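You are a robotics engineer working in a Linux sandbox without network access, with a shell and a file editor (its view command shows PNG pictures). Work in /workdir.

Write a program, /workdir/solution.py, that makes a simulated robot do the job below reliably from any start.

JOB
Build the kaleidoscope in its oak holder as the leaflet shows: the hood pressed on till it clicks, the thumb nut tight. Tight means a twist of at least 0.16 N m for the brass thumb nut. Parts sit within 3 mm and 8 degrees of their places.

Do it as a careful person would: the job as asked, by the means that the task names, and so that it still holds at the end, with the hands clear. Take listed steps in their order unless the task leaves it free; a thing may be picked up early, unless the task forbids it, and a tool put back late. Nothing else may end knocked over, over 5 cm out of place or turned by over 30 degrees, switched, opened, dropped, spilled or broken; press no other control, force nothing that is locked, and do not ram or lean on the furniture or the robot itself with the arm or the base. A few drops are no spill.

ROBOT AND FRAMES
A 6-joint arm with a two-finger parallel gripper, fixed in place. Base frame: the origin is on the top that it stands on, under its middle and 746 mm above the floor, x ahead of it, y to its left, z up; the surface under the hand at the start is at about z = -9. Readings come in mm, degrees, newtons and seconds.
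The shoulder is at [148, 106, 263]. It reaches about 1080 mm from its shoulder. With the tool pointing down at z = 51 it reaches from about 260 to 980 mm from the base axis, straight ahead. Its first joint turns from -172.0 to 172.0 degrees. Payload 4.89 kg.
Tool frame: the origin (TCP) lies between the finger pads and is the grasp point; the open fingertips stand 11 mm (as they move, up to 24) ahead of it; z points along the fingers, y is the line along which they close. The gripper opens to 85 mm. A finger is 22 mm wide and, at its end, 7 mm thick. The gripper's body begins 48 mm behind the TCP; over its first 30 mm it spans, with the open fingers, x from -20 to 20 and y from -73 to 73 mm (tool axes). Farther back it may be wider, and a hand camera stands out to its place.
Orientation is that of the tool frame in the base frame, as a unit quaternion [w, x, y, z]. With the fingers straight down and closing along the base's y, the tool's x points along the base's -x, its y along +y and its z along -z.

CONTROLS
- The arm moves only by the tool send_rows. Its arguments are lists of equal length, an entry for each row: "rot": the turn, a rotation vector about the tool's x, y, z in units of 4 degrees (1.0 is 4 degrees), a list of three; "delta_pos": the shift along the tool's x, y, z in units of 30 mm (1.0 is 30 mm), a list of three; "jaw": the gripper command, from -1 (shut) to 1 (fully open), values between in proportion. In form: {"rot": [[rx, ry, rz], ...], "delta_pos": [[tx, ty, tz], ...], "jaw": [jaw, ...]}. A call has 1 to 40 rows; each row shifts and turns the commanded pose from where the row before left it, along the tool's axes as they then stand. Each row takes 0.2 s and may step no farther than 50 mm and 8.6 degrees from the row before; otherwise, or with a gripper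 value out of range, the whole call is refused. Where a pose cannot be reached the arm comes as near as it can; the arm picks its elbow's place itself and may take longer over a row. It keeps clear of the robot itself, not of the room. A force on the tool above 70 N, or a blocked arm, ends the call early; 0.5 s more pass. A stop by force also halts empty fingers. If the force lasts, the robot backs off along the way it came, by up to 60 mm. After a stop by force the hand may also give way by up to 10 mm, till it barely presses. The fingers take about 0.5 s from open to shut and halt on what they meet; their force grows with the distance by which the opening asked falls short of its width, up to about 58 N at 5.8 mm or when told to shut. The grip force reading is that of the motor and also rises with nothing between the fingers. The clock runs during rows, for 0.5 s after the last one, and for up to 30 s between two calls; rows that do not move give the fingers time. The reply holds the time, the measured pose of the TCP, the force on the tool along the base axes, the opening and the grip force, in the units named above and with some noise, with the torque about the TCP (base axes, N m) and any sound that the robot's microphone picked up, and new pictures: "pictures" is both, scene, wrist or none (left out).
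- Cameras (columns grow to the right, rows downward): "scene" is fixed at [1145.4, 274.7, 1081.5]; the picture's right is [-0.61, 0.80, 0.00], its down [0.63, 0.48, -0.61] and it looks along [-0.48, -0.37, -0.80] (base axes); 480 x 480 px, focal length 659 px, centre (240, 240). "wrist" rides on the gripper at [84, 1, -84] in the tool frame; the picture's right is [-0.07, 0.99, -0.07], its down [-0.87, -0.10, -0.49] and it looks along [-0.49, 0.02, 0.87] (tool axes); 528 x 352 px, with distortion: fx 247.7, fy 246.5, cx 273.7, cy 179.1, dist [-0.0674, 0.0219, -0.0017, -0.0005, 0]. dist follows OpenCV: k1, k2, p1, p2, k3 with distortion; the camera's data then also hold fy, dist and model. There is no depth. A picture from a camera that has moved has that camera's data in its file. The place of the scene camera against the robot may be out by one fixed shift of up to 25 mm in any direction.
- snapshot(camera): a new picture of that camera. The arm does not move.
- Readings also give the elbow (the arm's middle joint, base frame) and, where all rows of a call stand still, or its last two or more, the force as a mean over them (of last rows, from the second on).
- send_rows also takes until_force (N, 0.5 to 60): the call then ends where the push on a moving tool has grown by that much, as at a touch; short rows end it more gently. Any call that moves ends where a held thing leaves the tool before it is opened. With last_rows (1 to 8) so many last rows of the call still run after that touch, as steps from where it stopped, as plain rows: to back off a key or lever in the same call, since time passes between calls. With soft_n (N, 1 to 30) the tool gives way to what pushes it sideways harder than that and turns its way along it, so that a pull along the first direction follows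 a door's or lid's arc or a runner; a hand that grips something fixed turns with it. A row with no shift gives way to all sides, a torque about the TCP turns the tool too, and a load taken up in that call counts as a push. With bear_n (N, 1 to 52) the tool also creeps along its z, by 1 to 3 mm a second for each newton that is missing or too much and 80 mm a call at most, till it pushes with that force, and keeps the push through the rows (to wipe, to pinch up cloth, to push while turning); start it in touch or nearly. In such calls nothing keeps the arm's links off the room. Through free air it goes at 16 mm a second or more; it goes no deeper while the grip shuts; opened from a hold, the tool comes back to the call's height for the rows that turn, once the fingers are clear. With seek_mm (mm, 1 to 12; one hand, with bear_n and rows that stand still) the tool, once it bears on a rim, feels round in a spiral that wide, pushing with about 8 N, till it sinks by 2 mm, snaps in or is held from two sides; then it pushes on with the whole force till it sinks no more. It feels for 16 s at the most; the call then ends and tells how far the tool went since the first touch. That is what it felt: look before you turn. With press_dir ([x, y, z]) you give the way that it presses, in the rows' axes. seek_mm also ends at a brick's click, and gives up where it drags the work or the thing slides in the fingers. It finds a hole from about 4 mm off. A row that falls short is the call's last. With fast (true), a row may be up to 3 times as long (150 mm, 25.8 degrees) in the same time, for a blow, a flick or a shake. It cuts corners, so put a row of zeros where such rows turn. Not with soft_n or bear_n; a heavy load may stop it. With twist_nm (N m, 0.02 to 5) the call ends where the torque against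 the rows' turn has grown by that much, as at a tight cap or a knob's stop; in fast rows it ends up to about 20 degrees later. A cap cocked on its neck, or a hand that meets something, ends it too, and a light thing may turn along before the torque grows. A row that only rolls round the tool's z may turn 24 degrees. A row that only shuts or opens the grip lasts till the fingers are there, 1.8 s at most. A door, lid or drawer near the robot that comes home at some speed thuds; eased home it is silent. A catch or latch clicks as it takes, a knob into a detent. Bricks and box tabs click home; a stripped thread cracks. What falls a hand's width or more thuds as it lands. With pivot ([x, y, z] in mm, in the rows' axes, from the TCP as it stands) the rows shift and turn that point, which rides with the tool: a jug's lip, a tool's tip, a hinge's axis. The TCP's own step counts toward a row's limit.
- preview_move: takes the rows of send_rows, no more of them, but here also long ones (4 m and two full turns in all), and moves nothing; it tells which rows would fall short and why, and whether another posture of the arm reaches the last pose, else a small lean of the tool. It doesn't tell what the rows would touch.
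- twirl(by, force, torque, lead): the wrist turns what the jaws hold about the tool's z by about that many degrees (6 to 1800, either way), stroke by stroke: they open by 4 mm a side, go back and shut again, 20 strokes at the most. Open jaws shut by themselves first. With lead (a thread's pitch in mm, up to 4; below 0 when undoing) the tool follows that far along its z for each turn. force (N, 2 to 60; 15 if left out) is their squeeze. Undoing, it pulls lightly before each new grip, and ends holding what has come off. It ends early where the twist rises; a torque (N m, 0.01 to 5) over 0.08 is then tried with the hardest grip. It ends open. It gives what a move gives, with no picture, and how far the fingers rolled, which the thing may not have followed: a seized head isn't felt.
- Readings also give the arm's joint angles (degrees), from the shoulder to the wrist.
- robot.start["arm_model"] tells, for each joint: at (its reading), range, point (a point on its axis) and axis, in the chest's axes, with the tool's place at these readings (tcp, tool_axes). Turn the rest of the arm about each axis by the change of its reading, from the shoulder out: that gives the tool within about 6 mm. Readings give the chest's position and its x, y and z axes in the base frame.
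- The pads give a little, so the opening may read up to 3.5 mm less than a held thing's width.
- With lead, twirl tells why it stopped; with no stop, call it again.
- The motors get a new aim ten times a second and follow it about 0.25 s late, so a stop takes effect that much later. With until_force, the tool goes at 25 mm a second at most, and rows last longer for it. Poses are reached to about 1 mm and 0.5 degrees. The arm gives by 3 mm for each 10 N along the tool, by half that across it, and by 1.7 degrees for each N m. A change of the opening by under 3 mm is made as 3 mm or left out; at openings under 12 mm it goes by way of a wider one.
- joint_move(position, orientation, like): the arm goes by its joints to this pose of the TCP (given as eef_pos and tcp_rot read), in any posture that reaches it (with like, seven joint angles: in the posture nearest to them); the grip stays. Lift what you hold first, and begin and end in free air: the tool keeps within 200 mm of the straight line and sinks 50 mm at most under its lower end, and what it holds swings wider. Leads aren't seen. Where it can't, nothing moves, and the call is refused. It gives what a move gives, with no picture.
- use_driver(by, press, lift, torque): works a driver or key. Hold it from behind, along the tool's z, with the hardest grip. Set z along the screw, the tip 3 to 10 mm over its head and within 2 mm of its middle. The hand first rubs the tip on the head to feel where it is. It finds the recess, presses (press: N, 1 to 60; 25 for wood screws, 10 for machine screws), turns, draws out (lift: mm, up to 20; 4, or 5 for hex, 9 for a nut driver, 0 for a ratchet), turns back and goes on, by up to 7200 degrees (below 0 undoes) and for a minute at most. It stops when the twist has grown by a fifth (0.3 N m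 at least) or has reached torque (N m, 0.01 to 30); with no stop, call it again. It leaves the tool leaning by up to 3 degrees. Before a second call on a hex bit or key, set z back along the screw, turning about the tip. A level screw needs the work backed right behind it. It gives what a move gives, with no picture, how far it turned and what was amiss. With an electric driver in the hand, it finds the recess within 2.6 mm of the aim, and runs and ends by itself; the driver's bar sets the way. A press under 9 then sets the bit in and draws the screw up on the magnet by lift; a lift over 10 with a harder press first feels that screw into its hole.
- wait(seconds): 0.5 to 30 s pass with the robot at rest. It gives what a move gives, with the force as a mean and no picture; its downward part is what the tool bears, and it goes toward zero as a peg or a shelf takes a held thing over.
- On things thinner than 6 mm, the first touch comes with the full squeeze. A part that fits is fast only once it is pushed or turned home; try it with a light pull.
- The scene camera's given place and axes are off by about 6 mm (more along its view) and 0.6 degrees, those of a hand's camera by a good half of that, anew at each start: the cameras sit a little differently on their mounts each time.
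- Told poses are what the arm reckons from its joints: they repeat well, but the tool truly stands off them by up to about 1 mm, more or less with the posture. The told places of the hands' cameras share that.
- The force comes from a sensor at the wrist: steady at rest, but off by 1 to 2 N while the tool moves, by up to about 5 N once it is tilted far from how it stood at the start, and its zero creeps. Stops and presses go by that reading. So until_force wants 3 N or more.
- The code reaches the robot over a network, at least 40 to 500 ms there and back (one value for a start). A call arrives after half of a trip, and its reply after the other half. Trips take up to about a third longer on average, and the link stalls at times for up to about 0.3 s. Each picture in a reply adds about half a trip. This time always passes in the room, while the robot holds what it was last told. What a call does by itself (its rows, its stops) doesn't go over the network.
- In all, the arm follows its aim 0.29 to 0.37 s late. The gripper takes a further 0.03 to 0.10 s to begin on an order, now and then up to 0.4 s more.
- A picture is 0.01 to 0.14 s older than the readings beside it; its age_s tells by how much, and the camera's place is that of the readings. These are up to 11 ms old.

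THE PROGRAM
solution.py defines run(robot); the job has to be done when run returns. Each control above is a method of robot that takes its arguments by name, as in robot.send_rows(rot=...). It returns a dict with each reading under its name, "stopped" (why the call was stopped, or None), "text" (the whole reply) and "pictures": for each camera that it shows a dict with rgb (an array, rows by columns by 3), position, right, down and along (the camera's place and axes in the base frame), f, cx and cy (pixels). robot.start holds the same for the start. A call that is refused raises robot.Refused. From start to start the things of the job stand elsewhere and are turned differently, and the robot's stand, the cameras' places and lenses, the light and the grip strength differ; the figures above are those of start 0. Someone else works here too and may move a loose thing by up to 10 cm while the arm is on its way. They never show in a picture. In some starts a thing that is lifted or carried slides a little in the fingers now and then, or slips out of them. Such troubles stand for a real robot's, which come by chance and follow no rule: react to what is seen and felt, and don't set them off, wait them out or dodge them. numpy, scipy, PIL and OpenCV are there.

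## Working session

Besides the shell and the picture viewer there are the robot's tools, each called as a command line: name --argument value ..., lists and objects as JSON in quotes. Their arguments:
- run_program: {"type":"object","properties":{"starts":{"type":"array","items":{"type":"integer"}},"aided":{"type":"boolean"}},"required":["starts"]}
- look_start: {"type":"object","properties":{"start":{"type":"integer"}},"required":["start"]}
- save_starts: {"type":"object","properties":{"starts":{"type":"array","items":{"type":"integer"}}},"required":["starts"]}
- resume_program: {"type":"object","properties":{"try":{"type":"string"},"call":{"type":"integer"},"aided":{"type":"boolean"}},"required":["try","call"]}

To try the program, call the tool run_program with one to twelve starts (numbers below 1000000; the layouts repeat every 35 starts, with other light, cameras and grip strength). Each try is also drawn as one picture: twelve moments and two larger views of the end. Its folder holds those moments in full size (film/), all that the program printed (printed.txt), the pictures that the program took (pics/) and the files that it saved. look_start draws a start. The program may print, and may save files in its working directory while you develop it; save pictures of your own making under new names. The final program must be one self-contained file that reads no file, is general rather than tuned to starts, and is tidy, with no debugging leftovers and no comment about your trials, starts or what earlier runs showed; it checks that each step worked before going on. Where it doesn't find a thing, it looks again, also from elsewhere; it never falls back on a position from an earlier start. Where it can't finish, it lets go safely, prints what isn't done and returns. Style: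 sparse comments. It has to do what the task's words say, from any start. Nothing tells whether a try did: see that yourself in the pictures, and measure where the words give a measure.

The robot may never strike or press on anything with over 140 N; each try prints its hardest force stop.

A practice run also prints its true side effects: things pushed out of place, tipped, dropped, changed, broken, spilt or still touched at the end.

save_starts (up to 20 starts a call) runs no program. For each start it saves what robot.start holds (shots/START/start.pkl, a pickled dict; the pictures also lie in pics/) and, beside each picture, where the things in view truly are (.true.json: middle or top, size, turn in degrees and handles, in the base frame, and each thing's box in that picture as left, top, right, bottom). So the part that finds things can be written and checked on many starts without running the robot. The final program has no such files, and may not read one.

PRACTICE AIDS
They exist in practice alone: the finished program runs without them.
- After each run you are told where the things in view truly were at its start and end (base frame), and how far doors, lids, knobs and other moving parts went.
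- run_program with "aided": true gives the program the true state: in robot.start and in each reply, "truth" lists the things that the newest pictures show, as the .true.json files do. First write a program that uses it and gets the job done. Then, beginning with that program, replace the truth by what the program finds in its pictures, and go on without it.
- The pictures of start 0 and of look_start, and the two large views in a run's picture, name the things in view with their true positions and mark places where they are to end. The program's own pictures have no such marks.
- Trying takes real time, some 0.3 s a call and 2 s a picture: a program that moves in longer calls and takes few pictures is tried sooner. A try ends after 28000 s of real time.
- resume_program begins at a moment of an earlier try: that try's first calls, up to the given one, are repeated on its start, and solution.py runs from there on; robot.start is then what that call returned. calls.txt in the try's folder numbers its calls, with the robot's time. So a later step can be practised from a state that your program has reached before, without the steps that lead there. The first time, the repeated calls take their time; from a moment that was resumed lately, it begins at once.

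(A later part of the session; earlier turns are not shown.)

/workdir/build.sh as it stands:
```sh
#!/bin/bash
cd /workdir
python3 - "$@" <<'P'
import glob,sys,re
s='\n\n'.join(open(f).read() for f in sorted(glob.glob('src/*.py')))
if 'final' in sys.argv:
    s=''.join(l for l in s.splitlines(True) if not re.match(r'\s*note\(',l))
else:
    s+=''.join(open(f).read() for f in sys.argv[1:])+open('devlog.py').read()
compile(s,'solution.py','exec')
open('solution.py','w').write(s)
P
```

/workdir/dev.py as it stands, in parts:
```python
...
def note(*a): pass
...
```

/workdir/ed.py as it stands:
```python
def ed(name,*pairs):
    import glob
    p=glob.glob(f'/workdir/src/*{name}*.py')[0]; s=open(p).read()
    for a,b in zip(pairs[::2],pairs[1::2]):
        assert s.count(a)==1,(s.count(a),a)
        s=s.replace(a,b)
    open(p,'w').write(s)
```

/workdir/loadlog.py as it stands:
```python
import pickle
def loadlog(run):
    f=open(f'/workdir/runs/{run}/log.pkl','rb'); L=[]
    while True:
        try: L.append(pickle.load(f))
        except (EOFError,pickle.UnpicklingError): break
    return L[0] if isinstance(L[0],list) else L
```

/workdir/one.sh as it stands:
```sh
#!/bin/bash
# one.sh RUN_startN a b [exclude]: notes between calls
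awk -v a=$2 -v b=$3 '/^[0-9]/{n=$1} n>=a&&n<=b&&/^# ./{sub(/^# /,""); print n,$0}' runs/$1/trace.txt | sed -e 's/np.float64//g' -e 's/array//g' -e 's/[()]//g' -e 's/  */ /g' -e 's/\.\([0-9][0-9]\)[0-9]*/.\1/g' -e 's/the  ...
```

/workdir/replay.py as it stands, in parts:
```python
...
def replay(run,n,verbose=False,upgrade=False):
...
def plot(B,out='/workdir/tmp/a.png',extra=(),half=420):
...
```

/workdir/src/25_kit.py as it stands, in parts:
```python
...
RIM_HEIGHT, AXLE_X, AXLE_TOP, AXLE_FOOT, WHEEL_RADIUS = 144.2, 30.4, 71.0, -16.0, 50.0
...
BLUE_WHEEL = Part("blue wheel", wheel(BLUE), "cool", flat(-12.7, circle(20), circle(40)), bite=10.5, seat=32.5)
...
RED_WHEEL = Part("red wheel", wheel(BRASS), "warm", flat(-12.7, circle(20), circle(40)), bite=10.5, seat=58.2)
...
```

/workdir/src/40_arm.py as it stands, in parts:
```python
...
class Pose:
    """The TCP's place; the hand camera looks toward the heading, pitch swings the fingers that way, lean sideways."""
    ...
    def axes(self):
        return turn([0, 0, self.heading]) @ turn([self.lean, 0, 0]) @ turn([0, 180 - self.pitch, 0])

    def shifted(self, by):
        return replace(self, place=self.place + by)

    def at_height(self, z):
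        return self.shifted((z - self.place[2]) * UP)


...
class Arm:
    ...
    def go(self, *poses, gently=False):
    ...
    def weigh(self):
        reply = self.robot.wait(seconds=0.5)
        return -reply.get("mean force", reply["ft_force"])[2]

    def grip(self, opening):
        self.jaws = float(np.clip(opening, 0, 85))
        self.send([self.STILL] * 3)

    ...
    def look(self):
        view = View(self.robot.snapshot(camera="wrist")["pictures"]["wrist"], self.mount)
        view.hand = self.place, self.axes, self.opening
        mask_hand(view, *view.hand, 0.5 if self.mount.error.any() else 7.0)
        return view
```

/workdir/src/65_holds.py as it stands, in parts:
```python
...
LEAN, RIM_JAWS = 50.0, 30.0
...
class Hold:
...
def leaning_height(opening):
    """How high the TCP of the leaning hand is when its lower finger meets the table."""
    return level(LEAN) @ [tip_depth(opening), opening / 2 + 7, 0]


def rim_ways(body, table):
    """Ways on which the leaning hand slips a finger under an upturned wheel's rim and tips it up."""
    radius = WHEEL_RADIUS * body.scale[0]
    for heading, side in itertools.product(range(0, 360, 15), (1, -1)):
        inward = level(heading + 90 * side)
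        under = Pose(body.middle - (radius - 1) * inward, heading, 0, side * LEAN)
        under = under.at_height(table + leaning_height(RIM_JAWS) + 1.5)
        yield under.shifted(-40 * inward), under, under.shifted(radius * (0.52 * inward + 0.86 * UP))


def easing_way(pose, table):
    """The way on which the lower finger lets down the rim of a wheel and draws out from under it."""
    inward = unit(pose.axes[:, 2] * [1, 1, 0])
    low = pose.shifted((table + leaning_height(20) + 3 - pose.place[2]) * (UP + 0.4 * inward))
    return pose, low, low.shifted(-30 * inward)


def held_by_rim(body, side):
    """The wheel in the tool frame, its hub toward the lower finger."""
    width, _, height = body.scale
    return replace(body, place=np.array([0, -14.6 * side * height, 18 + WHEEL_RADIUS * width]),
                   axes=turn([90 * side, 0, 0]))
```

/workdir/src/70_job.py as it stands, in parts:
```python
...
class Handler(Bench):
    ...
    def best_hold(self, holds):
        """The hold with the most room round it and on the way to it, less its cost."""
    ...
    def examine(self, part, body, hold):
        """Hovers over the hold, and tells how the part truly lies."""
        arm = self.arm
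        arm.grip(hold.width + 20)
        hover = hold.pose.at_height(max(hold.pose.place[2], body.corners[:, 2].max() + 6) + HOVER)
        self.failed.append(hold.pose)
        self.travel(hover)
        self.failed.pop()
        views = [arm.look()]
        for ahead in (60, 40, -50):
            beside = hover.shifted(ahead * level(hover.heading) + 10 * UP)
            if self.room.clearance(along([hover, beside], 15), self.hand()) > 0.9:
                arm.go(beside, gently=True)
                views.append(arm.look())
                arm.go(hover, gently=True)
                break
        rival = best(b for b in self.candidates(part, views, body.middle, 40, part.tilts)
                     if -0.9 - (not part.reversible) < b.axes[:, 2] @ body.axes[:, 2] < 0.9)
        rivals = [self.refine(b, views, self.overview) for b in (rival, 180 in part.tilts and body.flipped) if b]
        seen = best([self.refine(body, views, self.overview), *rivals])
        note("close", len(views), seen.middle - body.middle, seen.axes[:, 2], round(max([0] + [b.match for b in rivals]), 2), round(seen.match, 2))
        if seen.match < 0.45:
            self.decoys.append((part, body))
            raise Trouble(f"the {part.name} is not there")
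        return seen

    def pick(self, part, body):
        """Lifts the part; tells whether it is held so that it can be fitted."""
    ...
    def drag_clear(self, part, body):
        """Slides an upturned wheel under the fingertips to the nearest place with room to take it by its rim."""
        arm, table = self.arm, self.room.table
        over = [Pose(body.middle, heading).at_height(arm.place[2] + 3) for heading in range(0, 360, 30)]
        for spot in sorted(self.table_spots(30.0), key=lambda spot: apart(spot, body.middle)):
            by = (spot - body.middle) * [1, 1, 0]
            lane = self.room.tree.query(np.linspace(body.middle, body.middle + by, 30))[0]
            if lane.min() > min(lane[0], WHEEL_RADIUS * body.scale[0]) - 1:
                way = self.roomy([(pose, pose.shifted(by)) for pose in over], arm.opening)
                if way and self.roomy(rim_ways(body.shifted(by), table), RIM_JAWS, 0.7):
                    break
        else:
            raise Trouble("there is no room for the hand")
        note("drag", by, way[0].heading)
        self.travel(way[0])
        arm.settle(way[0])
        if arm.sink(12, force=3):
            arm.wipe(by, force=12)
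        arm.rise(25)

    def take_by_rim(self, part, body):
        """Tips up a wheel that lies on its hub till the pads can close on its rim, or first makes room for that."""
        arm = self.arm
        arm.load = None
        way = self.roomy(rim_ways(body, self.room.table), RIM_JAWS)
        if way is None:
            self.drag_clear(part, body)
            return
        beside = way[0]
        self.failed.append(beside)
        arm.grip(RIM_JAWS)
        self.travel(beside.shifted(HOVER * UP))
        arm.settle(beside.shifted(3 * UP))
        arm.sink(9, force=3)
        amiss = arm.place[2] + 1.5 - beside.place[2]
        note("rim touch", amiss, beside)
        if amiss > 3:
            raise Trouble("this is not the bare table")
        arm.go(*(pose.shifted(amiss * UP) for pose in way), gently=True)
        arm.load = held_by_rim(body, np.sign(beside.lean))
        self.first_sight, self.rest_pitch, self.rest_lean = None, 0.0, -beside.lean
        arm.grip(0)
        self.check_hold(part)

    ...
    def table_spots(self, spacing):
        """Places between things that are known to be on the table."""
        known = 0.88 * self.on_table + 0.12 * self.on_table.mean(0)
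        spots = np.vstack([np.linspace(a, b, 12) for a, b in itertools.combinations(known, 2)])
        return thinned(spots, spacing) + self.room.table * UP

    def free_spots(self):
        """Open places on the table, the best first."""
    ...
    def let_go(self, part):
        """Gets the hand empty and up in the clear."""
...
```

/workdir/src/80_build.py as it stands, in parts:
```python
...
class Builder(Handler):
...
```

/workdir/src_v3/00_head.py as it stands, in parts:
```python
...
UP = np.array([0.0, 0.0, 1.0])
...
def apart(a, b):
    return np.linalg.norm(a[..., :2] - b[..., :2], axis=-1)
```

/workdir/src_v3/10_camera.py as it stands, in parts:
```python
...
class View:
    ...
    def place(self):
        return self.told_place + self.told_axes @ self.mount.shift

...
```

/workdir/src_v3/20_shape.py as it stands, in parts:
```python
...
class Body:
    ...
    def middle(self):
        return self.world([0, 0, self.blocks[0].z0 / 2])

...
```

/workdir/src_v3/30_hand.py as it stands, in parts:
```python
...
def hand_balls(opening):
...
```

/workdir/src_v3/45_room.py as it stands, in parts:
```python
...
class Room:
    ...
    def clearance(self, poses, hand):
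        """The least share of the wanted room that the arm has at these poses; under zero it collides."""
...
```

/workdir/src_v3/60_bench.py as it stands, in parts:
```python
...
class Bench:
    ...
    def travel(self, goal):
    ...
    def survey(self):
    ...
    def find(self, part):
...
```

View /workdir/runs/051_start257/rim.png

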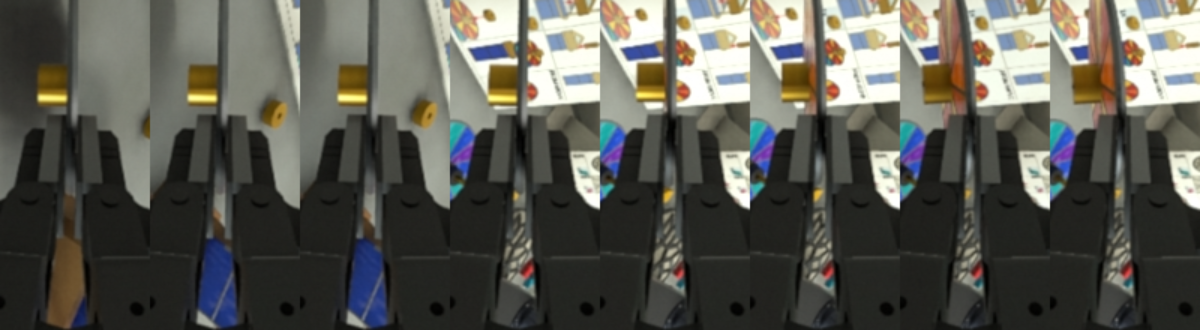

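```bash
cd /workdir; cat > exp12.py <<'P'

def run(robot):
    B=Builder(robot); B.survey()
    for part in (BLUE_WHEEL,RED_WHEEL):
        upturned=False; B.failed=[]
        for k in range(8):
            note('=====',part.name); done=False
            try:
                body=B.find(part); print(part.name,'at',body.middle.round(),round(body.middle[2]-B.room.table),round(body.match,2))
                if B.pick(part,body):
                    done=upturned
                    if not upturned: B.rest_pitch=-91; part.steady=1; upturned=True
            except Missing as t: print(t); break
            except Trouble as t: print(str(t)[:60]); note('TROUBLE',t)
            B.let_go(part); part.steady=0
            if done: print('upright'); break
P
./build.sh exp12.py && python3 -c "import solution" && echo ok
```

```text
ok
```

run_program --starts '[254,107,249,263]' --aided true

```text
start 254: the program ran to its end; ended at 522 s after 241 calls; force stops 0; side effects: none; picture: runs/052_start254/film.png
truly, at the start (base frame, mm): mirror prism middle [628.0, -241.0, 55.0], turned -62.0 degrees; long brass sleeve middle [566.0, -205.0, 9.0], turned -55.0 degrees; blue glass wheel middle [508.0, -147.0, 2.0], turned 47.0 degrees; black spacer middle [772.0, -437.0, -1.0], turned 59.0 degrees; red glass wheel middle [519.0, -409.0, 2.0], turned -93.0 degrees; brass end hood middle [841.0, -170.0, 5.0], turned 158.0 degrees; brass thumb nut middle [818.0, -416.0, 1.0], turned -163.0 degrees; orange glass petal middle [409.0, -203.0, 4.0], turned -177.0 degrees; teal glass lozenge middle [304.0, -244.0, 5.0], turned 142.0 degrees; purple glass petal middle [416.0, -311.0, 4.0], turned -147.0 degrees; pink glass lozenge middle [298.0, -340.0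, 5.0], turned 139.0 degrees; kaleidoscope barrel middle [683.0, -350.0, 92.0], turned 174.0 degrees; pink glass lozenge middle [422.0, -410.0, 5.0], turned 125.0 degrees
truly, at the end (base frame, mm): mirror prism middle [628.0, -241.0, 55.0], turned -62.0 degrees; long brass sleeve middle [566.0, -205.0, 9.0], turned -55.0 degrees; blue glass wheel middle [720.0, -180.0, 2.0], turned 55.0 degrees; black spacer middle [772.0, -437.0, -1.0], turned 59.0 degrees; red glass wheel middle [540.0, -420.0, 2.0], turned -90.0 degrees; brass end hood middle [841.0, -170.0, 5.0], turned 158.0 degrees; brass thumb nut middle [818.0, -416.0, 1.0], turned -163.0 degrees; kaleidoscope barrel middle [683.0, -350.0, 92.0], turned 174.0 degrees; pink glass lozenge middle [422.0, -410.0, 5.0], turned 125.0 degrees; purple glass petal middle [416.0, -311.0, 4.0], turned -147.0 degrees; kaleidoscope leaflet middle [652.0, -635.0, 120.0], turned 174.0 degrees; yellow glass petal middle [333.0, -458.0, 4.0], turned 177.0 degrees; pink glass lozenge middle [298.0, -340.0, 5.0], turned 139.0 degrees; orange glass petal middle [409.0, -203.0, 4.0], turned -177.0 degrees; teal glass lozenge middle [304.0, -244.0, 5.0], turned 142.0 degrees
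blue wheel at [ 509. -147.    2.] 8 0.99
While letting go of the blue wheel: there is no room for the hand.
While letting go of the blue wheel: there is no room for the hand.
While letting go of the blue wheel: there is no room for the hand.
While letting go of the blue wheel: there is no room for the hand.
While letting go of the blue wheel: there is no room for the hand.
blue wheel at [ 509. -147.    3.] 8 0.99
upright
red wheel at [ 520. -409.    2.] 7 0.93
While letting go of the red wheel: there is no room for the hand.
While letting go of the red wheel: there is no room for the hand.
While letting go of the red wheel: there is no room for the hand.
While letting go of the red wheel: there is no room for the hand.
While letting go of the red wheel: there is no room for the hand.
red wheel at [ 520. -409.    1.] 7 0.94
upright

start 107: the program ran to its end; ended at 499 s after 241 calls; force stops 0; side effects: none; picture: runs/052_start107/film.png
truly, at the start (base frame, mm): mirror prism middle [832.0, -239.0, 63.0], turned 58.0 degrees; long brass sleeve middle [601.0, -318.0, 8.0], turned -104.0 degrees; blue glass wheel middle [452.0, -161.0, 1.0], turned -113.0 degrees; black spacer middle [776.0, -288.0, -3.0], turned 49.0 degrees; red glass wheel middle [491.0, -347.0, 1.0], turned 115.0 degrees; brass end hood middle [598.0, -90.0, 3.0], turned -7.0 degrees; brass thumb nut middle [771.0, -387.0, 0.0], turned 144.0 degrees; kaleidoscope barrel middle [584.0, -252.0, 107.0], turned -178.0 degrees; kaleidoscope leaflet middle [593.0, -529.0, 132.0], turned -178.0 degrees; copper patina bottle middle [732.0, -167.0, 67.0], turned -163.0 degrees; pink glass lozenge middle [276.0, -403.0, 2.0], turned 139.0 degrees; purple glass petal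 middle [255.0, -314.0, 2.0], turned -125.0 degrees; orange glass petal middle [276.0, -215.0, 2.0], turned -128.0 degrees
truly, at the end (base frame, mm): mirror prism middle [832.0, -239.0, 63.0], turned 58.0 degrees; long brass sleeve middle [601.0, -318.0, 8.0], turned -104.0 degrees; blue glass wheel middle [480.0, -120.0, 1.0], turned -108.0 degrees; black spacer middle [776.0, -288.0, -3.0], turned 49.0 degrees; red glass wheel middle [460.0, -340.0, 1.0], turned 114.0 degrees; brass end hood middle [598.0, -90.0, 3.0], turned -7.0 degrees; brass thumb nut middle [771.0, -387.0, 0.0], turned 144.0 degrees; kaleidoscope barrel middle [584.0, -252.0, 107.0], turned -178.0 degrees; kaleidoscope leaflet middle [593.0, -529.0, 132.0], turned -178.0 degrees; pink glass lozenge middle [276.0, -403.0, 2.0], turned 139.0 degrees; purple glass petal middle [255.0, -314.0, 2.0], turned -125.0 degrees; orange glass petal middle [276.0, -215.0, 2.0], turned -128.0 degrees; copper patina bottle middle [732.0, -167.0, 67.0], turned -163.0 degrees; yellow glass petal middle [180.0, -397.0, 2.0], turned -175.0 degrees; pink glass lozenge middle [169.0, -288.0, 2.0], turned 138.0 degrees; teal glass lozenge middle [173.0, -146.0, 2.0], turned -150.0 degrees
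blue wheel at [ 453. -162.    1.] 9 0.88
While letting go of the blue wheel: there is no room for the hand.
While letting go of the blue wheel: there is no room for the hand.
While letting go of the blue wheel: there is no room for the hand.
While letting go of the blue wheel: there is no room for the hand.
While letting go of the blue wheel: there is no room for the hand.
blue wheel at [ 452. -161.    1.] 9 0.88
upright
red wheel at [ 492. -348.   -0.] 8 0.88
While letting go of the red wheel: there is no room for the hand.
While letting go of the red wheel: there is no room for the hand.
While letting go of the red wheel: there is no room for the hand.
While letting go of the red wheel: there is no room for the hand.
While letting go of the red wheel: there is no room for the hand.
red wheel at [ 492. -348.    0.] 8 0.87
upright

start 249: the program ran to its end; ended at 570 s after 274 calls; force stops 0; side effects: none; picture: runs/052_start249/film.png
truly, at the start (base frame, mm): mirror prism middle [620.0, -93.0, 66.0], turned -157.0 degrees; long brass sleeve middle [517.0, -119.0, 8.0], turned 180.0 degrees; blue glass wheel middle [477.0, -373.0, -1.0], turned 21.0 degrees; black spacer middle [728.0, -184.0, -5.0], turned -38.0 degrees; red glass wheel middle [367.0, -107.0, -1.0], turned 117.0 degrees; brass end hood middle [827.0, -371.0, 2.0], turned 66.0 degrees; brass thumb nut middle [731.0, -294.0, -2.0], turned 106.0 degrees; grinder coolant bottle middle [364.0, -293.0, 65.0], turned 51.0 degrees; pink glass lozenge middle [224.0, -379.0, 1.0], turned 159.0 degrees; purple glass petal middle [219.0, -304.0, 1.0], turned 153.0 degrees; yellow glass petal middle [149.0, -407.0, 1.0], turned -172.0 degrees; orange glass petal middle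 [241.0, -235.0, 1.0], turned -125.0 degrees; pink glass lozenge middle [142.0, -296.0, 1.0], turned 146.0 degrees; teal glass lozenge middle [119.0, -190.0, 1.0], turned -139.0 degrees; kaleidoscope barrel middle [582.0, -244.0, 113.0], turned -174.0 degrees
truly, at the end (base frame, mm): mirror prism middle [620.0, -93.0, 66.0], turned -157.0 degrees; long brass sleeve middle [517.0, -119.0, 8.0], turned 180.0 degrees; blue glass wheel middle [500.0, -400.0, -1.0], turned 16.0 degrees; black spacer middle [728.0, -184.0, -5.0], turned -38.0 degrees; red glass wheel middle [419.0, -159.0, -1.0], turned 118.0 degrees; brass end hood middle [827.0, -371.0, 2.0], turned 66.0 degrees; brass thumb nut middle [731.0, -294.0, -2.0], turned 106.0 degrees; grinder coolant bottle middle [364.0, -293.0, 65.0], turned 51.0 degrees; kaleidoscope barrel middle [582.0, -244.0, 113.0], turned -174.0 degrees; orange glass petal middle [241.0, -235.0, 1.0], turned -125.0 degrees; purple glass petal middle [219.0, -304.0, 1.0], turned 153.0 degrees; pink glass lozenge middle [224.0, -379.0, 1.0], turned 159.0 degrees; teal glass lozenge middle [119.0, -190.0, 1.0], turned -139.0 degrees; pink glass lozenge middle [142.0, -296.0, 1.0], turned 146.0 degrees
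blue wheel at [ 477. -373.    0.] 11 0.95
While letting go of the blue wheel: there is no room for the hand.
While letting go of the blue wheel: there is no room for the hand.
While letting go of the blue wheel: there is no room for the hand.
While letting go of the blue wheel: there is no room for the hand.
While letting go of the blue wheel: there is no room for the hand.
blue wheel at [ 477. -374.   -0.] 10 0.95
upright
red wheel at [ 366. -107.   -1.] 10 0.95
the red wheel is not there
red wheel at [ 388. -155.   -0.] 10 0.94
While letting go of the red wheel: there is no room for the hand.
While letting go of the red wheel: there is no room for the hand.
While letting go of the red wheel: there is no room for the hand.
While letting go of the red wheel: there is no room for the hand.
While letting go of the red wheel: there is no room for the hand.
red wheel at [ 389. -156.   -1.] 10 0.95
upright

start 263: the program ran to its end; ended at 572 s after 241 calls; force stops 0; side effects: none; picture: runs/052_start263/film.png
truly, at the start (base frame, mm): mirror prism middle [645.0, -367.0, 63.0], turned -17.0 degrees; long brass sleeve middle [562.0, -365.0, 13.0], turned -89.0 degrees; blue glass wheel middle [508.0, -86.0, 6.0], turned 97.0 degrees; black spacer middle [683.0, -334.0, 2.0], turned 12.0 degrees; red glass wheel middle [408.0, -309.0, 6.0], turned -10.0 degrees; brass end hood middle [654.0, -137.0, 8.0], turned -74.0 degrees; brass thumb nut middle [835.0, -332.0, 5.0], turned -141.0 degrees
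truly, at the end (base frame, mm): mirror prism middle [645.0, -367.0, 63.0], turned -17.0 degrees; long brass sleeve middle [562.0, -365.0, 13.0], turned -89.0 degrees; blue glass wheel middle [520.0, -79.0, 6.0], turned 106.0 degrees; black spacer middle [683.0, -334.0, 2.0], turned 12.0 degrees; red glass wheel middle [460.0, -319.0, 6.0], turned -10.0 degrees; brass end hood middle [654.0, -137.0, 8.0], turned -74.0 degrees; brass thumb nut middle [835.0, -332.0, 5.0], turned -141.0 degrees; kaleidoscope barrel middle [610.0, -233.0, 102.0], turned -176.0 degrees; purple glass petal middle [336.0, -264.0, 8.0], turned 152.0 degrees; pink glass lozenge middle [301.0, -358.0, 8.0], turned -155.0 degrees; kaleidoscope leaflet middle [641.0, -522.0, 135.0], turned -176.0 degrees; pink glass lozenge middle [255.0, -308.0, 8.0], turned -180.0 degrees; yellow glass petal middle [237.0, -390.0, 8.0], turned 155.0 degrees; orange glass petal middle [335.0, -120.0, 8.0], turned -169.0 degrees; grinder coolant bottle middle [303.0, -31.0, 66.0], turned -164.0 degrees; teal glass lozenge middle [206.0, -171.0, 8.0], turned -125.0 degrees
blue wheel at [508. -87.   6.] 8 0.97
While letting go of the blue wheel: there is no room for the hand.
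While letting go of the blue wheel: there is no room for the hand.
While letting go of the blue wheel: there is no room for the hand.
While letting go of the blue wheel: there is no room for the hand.
While letting go of the blue wheel: there is no room for the hand.
blue wheel at [507. -87.   6.] 8 0.98
upright
red wheel at [ 408. -310.    5.] 7 0.94
While letting go of the red wheel: there is no room for the hand.
While letting go of the red wheel: there is no room for the hand.
While letting go of the red wheel: there is no room for the hand.
While letting go of the red wheel: there is no room for the hand.
While letting go of the red wheel: there is no room for the hand.
red wheel at [ 407. -310.    6.] 7 0.94
upright
```

```bash
cd /workdir; cat > exp12.py <<'P'

def upturn(B,part):
    arm=B.arm
    for h in (90,110,130,150,180):
        with suppress(Trouble):
            pose=B.best_hold([Hold(Pose(s+h*UP,hd,-104),40,c,spare=20) for (s,c),hd in itertools.product(B.free_spots(),range(0,360,20)) if B.room.clearance([Pose(s+h*UP,hd,-104)],hand_balls(60))>0.7]).pose
            B.travel(pose); arm.load=None; arm.grip(60); arm.weigh(); B.last_seen[part]=arm.place; return
def run(robot):
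    B=Builder(robot); B.survey()
    for part in (BLUE_WHEEL,RED_WHEEL):
        upturned=False; B.failed=[]
        for k in range(8):
            note('=====',part.name); done=False
            try:
                body=B.find(part); z=body.middle[2]-B.room.table; print(part.name[:3],round(z),round(body.match,2),end='; ')
                upturned|=z>14
                if B.pick(part,body):
                    done=upturned
                    if not upturned: upturn(B,part)
            except Missing as t: print(t); break
            except Trouble as t: print(str(t)[:60]); note('TROUBLE',t)
            B.let_go(part)
            if done: print('upright'); break
P
./build.sh exp12.py && python3 -c "import solution" && echo ok
```

```text
ok
```

run_program --starts '[254,107,249]' --aided true

```text
start 254: the program ran to its end; ended at 1032 s after 499 calls; force stops 0; side effects: none; picture: runs/053_start254/film.png
truly, at the start (base frame, mm): mirror prism middle [628.0, -241.0, 55.0], turned -62.0 degrees; long brass sleeve middle [566.0, -205.0, 9.0], turned -55.0 degrees; blue glass wheel middle [508.0, -147.0, 2.0], turned 47.0 degrees; black spacer middle [772.0, -437.0, -1.0], turned 59.0 degrees; red glass wheel middle [519.0, -409.0, 2.0], turned -93.0 degrees; brass end hood middle [841.0, -170.0, 5.0], turned 158.0 degrees; brass thumb nut middle [818.0, -416.0, 1.0], turned -163.0 degrees; orange glass petal middle [409.0, -203.0, 4.0], turned -177.0 degrees; teal glass lozenge middle [304.0, -244.0, 5.0], turned 142.0 degrees; purple glass petal middle [416.0, -311.0, 4.0], turned -147.0 degrees; pink glass lozenge middle [298.0, -340.0, 5.0], turned 139.0 degrees; kaleidoscope barrel middle [683.0, -350.0, 92.0], turned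 174.0 degrees; pink glass lozenge middle [422.0, -410.0, 5.0], turned 125.0 degrees
truly, at the end (base frame, mm): mirror prism middle [628.0, -241.0, 55.0], turned -62.0 degrees; long brass sleeve middle [617.0, -166.0, 2.0], turned 95.0 degrees; blue glass wheel middle [337.0, -173.0, 38.0], turned -163.0 degrees; black spacer middle [772.0, -437.0, -1.0], turned 59.0 degrees; red glass wheel middle [521.0, -260.0, 2.0], turned -121.0 degrees; brass end hood middle [841.0, -170.0, 5.0], turned 158.0 degrees; brass thumb nut middle [818.0, -416.0, 1.0], turned -163.0 degrees; kaleidoscope barrel middle [683.0, -350.0, 92.0], turned 174.0 degrees; purple glass petal middle [416.0, -311.0, 4.0], turned -147.0 degrees; pink glass lozenge middle [422.0, -410.0, 5.0], turned 125.0 degrees; orange glass petal middle [409.0, -203.0, 4.0], turned -177.0 degrees; teal glass lozenge middle [304.0, -244.0, 5.0], turned 142.0 degrees; pink glass lozenge middle [298.0, -340.0, 5.0], turned 139.0 degrees; kaleidoscope leaflet middle [652.0, -635.0, 120.0], turned 174.0 degrees
blu 7 0.98; the blue wheel was not found
red 7 0.92; stopped in row 3: the held thing left the tool; the commande
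red 6 0.93; red 16 0.83; the red wheel is not in the hand
red 16 0.81; the red wheel is not in the hand
red 15 0.81; While letting go of the red wheel: stopped in row 18: the held thing left the tool; the commanded pose is now the measured one.
red 16 0.83; the red wheel is not in the hand
red 15 0.83; the red wheel is not in the hand
red 16 0.8; the red wheel is not in the hand

start 107: the program ran to its end; ended at 768 s after 371 calls; force stops 0; side effects: scope cool was dropped, not set down; picture: runs/053_start107/film.png
truly, at the start (base frame, mm): mirror prism middle [832.0, -239.0, 63.0], turned 58.0 degrees; long brass sleeve middle [601.0, -318.0, 8.0], turned -104.0 degrees; blue glass wheel middle [452.0, -161.0, 1.0], turned -113.0 degrees; black spacer middle [776.0, -288.0, -3.0], turned 49.0 degrees; red glass wheel middle [491.0, -347.0, 1.0], turned 115.0 degrees; brass end hood middle [598.0, -90.0, 3.0], turned -7.0 degrees; brass thumb nut middle [771.0, -387.0, 0.0], turned 144.0 degrees; kaleidoscope barrel middle [584.0, -252.0, 107.0], turned -178.0 degrees; kaleidoscope leaflet middle [593.0, -529.0, 132.0], turned -178.0 degrees; copper patina bottle middle [732.0, -167.0, 67.0], turned -163.0 degrees; pink glass lozenge middle [276.0, -403.0, 2.0], turned 139.0 degrees; purple glass petal middle [255.0, -314.0, 2.0], turned -125.0 degrees; orange glass petal middle [276.0, -215.0, 2.0], turned -128.0 degrees
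truly, at the end (base frame, mm): mirror prism middle [832.0, -239.0, 63.0], turned 58.0 degrees; long brass sleeve middle [601.0, -318.0, 8.0], turned -104.0 degrees; blue glass wheel middle [466.0, -89.0, 1.0], turned 160.0 degrees; black spacer middle [776.0, -288.0, -3.0], turned 49.0 degrees; red glass wheel middle [419.0, -280.0, 1.0], turned -70.0 degrees; brass end hood middle [598.0, -90.0, 3.0], turned -6.0 degrees; brass thumb nut middle [771.0, -387.0, 0.0], turned 144.0 degrees; kaleidoscope barrel middle [584.0, -252.0, 107.0], turned -178.0 degrees; orange glass petal middle [276.0, -215.0, 2.0], turned -128.0 degrees; purple glass petal middle [255.0, -314.0, 2.0], turned -125.0 degrees; pink glass lozenge middle [276.0, -403.0, 2.0], turned 139.0 degrees; kaleidoscope leaflet middle [593.0, -529.0, 132.0], turned -178.0 degrees; pink glass lozenge middle [169.0, -288.0, 2.0], turned 138.0 degrees; yellow glass petal middle [180.0, -397.0, 2.0], turned -175.0 degrees; teal glass lozenge middle [173.0, -146.0, 2.0], turned -150.0 degrees; copper patina bottle middle [732.0, -167.0, 67.0], turned -163.0 degrees
blu 9 0.89; blu 20 0.76; the blue wheel is not there
blu 20 0.6; the blue wheel is not there
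the blue wheel was not found
red 8 0.89; red 19 0.67; the red wheel is not there
red 25 0.62; red 8 0.86; upright

start 249: the program ran to its end; ended at 915 s after 418 calls; force stops 0; side effects: none; picture: runs/053_start249/film.png
truly, at the start (base frame, mm): mirror prism middle [620.0, -93.0, 66.0], turned -157.0 degrees; long brass sleeve middle [517.0, -119.0, 8.0], turned 180.0 degrees; blue glass wheel middle [477.0, -373.0, -1.0], turned 21.0 degrees; black spacer middle [728.0, -184.0, -5.0], turned -38.0 degrees; red glass wheel middle [367.0, -107.0, -1.0], turned 117.0 degrees; brass end hood middle [827.0, -371.0, 2.0], turned 66.0 degrees; brass thumb nut middle [731.0, -294.0, -2.0], turned 106.0 degrees; grinder coolant bottle middle [364.0, -293.0, 65.0], turned 51.0 degrees; pink glass lozenge middle [224.0, -379.0, 1.0], turned 159.0 degrees; purple glass petal middle [219.0, -304.0, 1.0], turned 153.0 degrees; yellow glass petal middle [149.0, -407.0, 1.0], turned -172.0 degrees; orange glass petal middle [241.0, -235.0, 1.0], turned -125.0 degrees; pink glass lozenge middle [142.0, -296.0, 1.0], turned 146.0 degrees; teal glass lozenge middle [119.0, -190.0, 1.0], turned -139.0 degrees; kaleidoscope barrel middle [582.0, -244.0, 113.0], turned -174.0 degrees
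truly, at the end (base frame, mm): 
blu 10 0.95; blu 20 0.83; there is no room for the hand
blu 20 0.85; there is no room for the hand
blu 20 0.84; there is no room for the hand
blu 20 0.84; there is no room for the hand
blu 20 0.84; there is no room for the hand
blu 20 0.84; there is no room for the hand
blu 20 0.84; there is no room for the hand
red 10 0.94; red 21 0.82; red 10 0.93; upright
```

```bash
cd /workdir; grep -h -B1 'wheel is not there' runs/0{46,47,52,53}_start*/trace.txt | grep close | cut -c1-90; for s in 254 107; do echo $s; ./one.sh 053_start$s 0 600 'doubt|weight|in hand|=====|pose|calib' | grep -E 'close|last|rim|TROUBLE|drag|set down' | cut -c1-110 | tail -24; done; ./one.sh 053_start249 75 135 'doubt|weight|in hand|=====' | cut -c1-110
```

```text
# close 2 [0.22 0.5  0.  ] [0. 0. 1.] 0 0.01
# close 2 [1.19 1.23 0.01] [0. 0. 1.] 0 0.05
# close 2 [-1.74  1.7  -0.01] [0. 0. 1.] 0 0.11
# close 2 [-0.27  0.14  2.08] [0. 0. 1.] 0 0.45
# close 2 [-0.17 -0.08  2.09] [0. 0. 1.] 0 0.44
# close 2 [-0.71 -1.    7.14] [-0.03 -0.15  0.99] 0 0.41
254
252 close 2 [-0.29 -0.29 2.5 ] [0. 0. 1.] 0 0.63
259 last [ 0.3 -0.38 0. ] 0.62 [0.38 0.66 0.09]
268 rim touch -0.52 Poseplace=[560.37, -79.01, 28.52], heading=-29.99, pitch=0, lean=-50.0
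270 TROUBLE the red wheel is not in the hand
292 close 2 [-0.34 0.03 2.47] [0. 0. 1.] 0 0.59
299 last [ 0.23 -0.33 0. ] 0.63 [-0.23 -0.36 -0.14]
308 rim touch -0.22 Poseplace=[ 549.17, -104.09, 28.52], heading=-30.00, pitch=0, lean=-50.0
310 TROUBLE the red wheel is not in the hand
332 close 2 [-0.34 -0.26 2.63] [0. 0. 1.] 0 0.6
339 last [ 0.31 -0.18 0. ] 0.61 [ 0.1 -0.11 0.58]
348 rim touch -0.22 Poseplace=[ 536.15, -126.03, 28.52], heading=-30.0, pitch=0, lean=-50.0
353 TROUBLE in let_go stopped in row 18: the held thing left the tool [ 588. -161.9 273. ]
387 close 2 [-0.4 -0.32 2.38] [0. 0. 1.] 0 0.57
394 last [0.13 0.02 0. ] 0.62 [-0.3 -0.24 0.3 ]
403 rim touch -0.42 Poseplace=[ 557.2 , -145.2 , 28.52], heading=-14.99, pitch=0, lean=-50.0
405 TROUBLE the red wheel is not in the hand
439 close 2 [-0.01 -0.61 2.78] [0. 0. 1.] 0 0.56
446 last [-0.33 0.2 0. ] 0.62 [ 0.04 -0.95 -0.37]
455 rim touch -0.32 Poseplace=[ 527.26, -173.46, 28.52], heading=1.42e-14, pitch=0, lean=-50.0
457 TROUBLE the red wheel is not in the hand
479 close 2 [-0.29 -0.06 2.2 ] [0. 0. 1.] 0 0.56
486 last [ 0.07 -0.45 0. ] 0.62 [ 0.03 -0.29 -0.19]
495 rim touch -0.12 Poseplace=[ 548.87, -365.47, 28.52], heading=15.0, pitch=0, lean=50.0
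497 TROUBLE the red wheel is not in the hand
107
67 close 2 [-0.04 0.1 0.29] [0. 0. 1.] 0 0.85
74 last [ 0.09 -0.06 0. ] 0.94 [ 0.52 0.61 -0.14]
103 close 2 [-0.27 0.14 2.08] [0. 0. 1.] 0 0.45
103 TROUBLE the blue wheel is not there
124 close 2 [-0.17 -0.08 2.09] [0. 0. 1.] 0 0.44
124 TROUBLE the blue wheel is not there
226 close 2 [-0.27 0.05 0.79] [0. 0. 1.] 0 0.77
233 last [ 0.34 -0.34 0. ] 0.67 [0.35 0.12 0.58]
274 close 2 [-0.71 -1. 7.14] [-0.03 -0.15 0.99] 0 0.41
274 TROUBLE the red wheel is not there
295 close 2 [-0.34 -0.91 1.76] [-0.02 -0.13 0.99] 0 0.51
302 last [ 0.07 -0. 0. ] 0.48 [-0.01 -0.11 -0.63]
311 rim touch -0.35 Poseplace=[538.65, -72.29, 25.45], heading=30.0, pitch=0, lean=-50.0
323 set down -10.45
346 close 2 [-0.21 -0.16 0.69] [0. 0. 1.] 0 0.76
353 last [0.17 0.14 0. ] 0.73 [0.29 0.18 0.36]
368 set down -1.59
78 pose -inf None
78 pose -inf None
78 pose 1.0 [ 460., -140., 119.], -80, -104, None, -0.04
96 spot blue wheel [ 461.68, -164.23, 9.49], 0.83, [0., 0., 1.]
96 pose 1.0 [ 462., -164., 29.], -45, 0, None, 0.0
103 close 2 [0.31 0.18 4.24] [0. 0. 1.] 0 0.61
103 pose 1.25 [ 462., -164., 34.], -45, 0, None, 0.0
110 last [ 0.2 -0.35 0. ] 0.61 [ 0.02 -0.45 0.08]
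111 TROUBLE there is no room for the hand
125 spot blue wheel [ 461.7 , -164.11, 9.69], 0.85, [0., 0., 1.]
125 pose 0.96 [ 462., -164., 30.], 0, 0, None, 0.0
132 close 2 [0.62 0.34 3.61] [0. 0. 1.] 0 0.58
132 pose 1.21 [ 462., -164., 33.], 0, 0, None, 0.0
```

```bash
cd /workdir && python3 - <<'P'
from ed import ed
ed('holds','''        under = under.at_height(table + leaning_height(RIM_JAWS) + 1.5)
        yield under.shifted(-40 * inward), under, under.shifted(radius * (0.52 * inward + 0.86 * UP))
''','''        under = under.at_height(table + leaning_height(RIM_JAWS) + 1.5)
        prising = under.shifted(4 * inward + 11 * UP)
        deep = prising.shifted(16 * under.axes[:, 2])
        yield under.shifted(-40 * inward), under, prising, deep, deep.shifted(radius * (0.4 * inward + 0.68 * UP))
''','18 + WHEEL_RADIUS * width','6 + WHEEL_RADIUS * width','low.shifted(-30 * inward)','low.shifted(-40 * inward)')
ed('job','amiss = arm.place[2] + 1.5 - beside','amiss = arm.place[2] + 0.8 - beside',
'''        arm.go(*(pose.shifted(amiss * UP) for pose in way), gently=True)
''','''        for pose in way[1:]:
            arm.go(pose.shifted(amiss * UP), gently=True)
            note("", cv2.imwrite(f"rim{self.robot.n:03}.png", arm.look().rgb[110:330, 190:350, ::-1]) and "")
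''','''        if seen.match < 0.45:
            self.decoys''','''        if seen.match < (0.3 if part.is_wheel else 0.45):
            self.decoys''')
P
cat > t16.py <<'P'
from replay import *
import time
B,G=replay('053_start249',111,upgrade=['25_','40_','45_','60_','65_','70_','80_'])
B.linkage.__class__=G['Linkage']; apart=G['apart']
part=G['RED_WHEEL']; body=G['Body'](part.blocks,B.barrel.scale,np.array([462,-164,20.5]),np.eye(3))
def rm(ways,o):
    return round(max(B.room.clearance(G['along']([way[0].at_height(B.cruise),*way,way[-1].at_height(B.cruise)],20),G['hand_balls'](o)) for way in ways),2)
print(body.scale,rm(G['rim_ways'](body,B.room.table),30))
over=[G['Pose'](body.middle,h).at_height(37) for h in range(0,360,30)]
for spot in sorted(B.table_spots(30.),key=lambda s:apart(s,body.middle))[:70:4]:
    by=(spot-body.middle)*[1,1,0]
    print(spot[:2],round(B.room.tree.query(np.linspace(body.middle, body.middle + by, 30))[0].min()),rm([(p,p.shifted(by)) for p in over],15),rm(G['rim_ways'](body.shifted(by),B.room.table),30))
plot(B,extra=[body.middle],half=330)
P
python3 t16.py
```

```text
[1.02 1.02 1.09] -0.86
[ 450. -150.] 48 1.0 -0.98
[ 420. -150.] 28 1.0 -0.58
[ 480. -120.] 29 1.0 -0.61
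[ 420. -120.] 21 1.0 -0.18
[ 390. -150.] 20 1.0 -0.08
[ 450. -240.] 25 0.85 -0.23
[ 390. -120.] 19 1.0 -0.09
[ 540. -120.] 5 -0.25 -0.37
[ 480. -270.] 31 1.0 0.8
[ 570. -180.] 14 -0.89 -0.33
[ 570. -210.] 2 -2.2 -0.8
[ 450. -300.] 3 -0.11 0.83
[ 510. -300.] 20 -0.32 0.71
[600. -90.] 6 -1.34 -0.25
[ 480. -330.] 10 0.29 0.3
[ 570. -300.] 3 -1.88 0.85
[ 540. -330.] 14 -0.92 0.71
[ 480. -360.] 7 0.3 0.59
```

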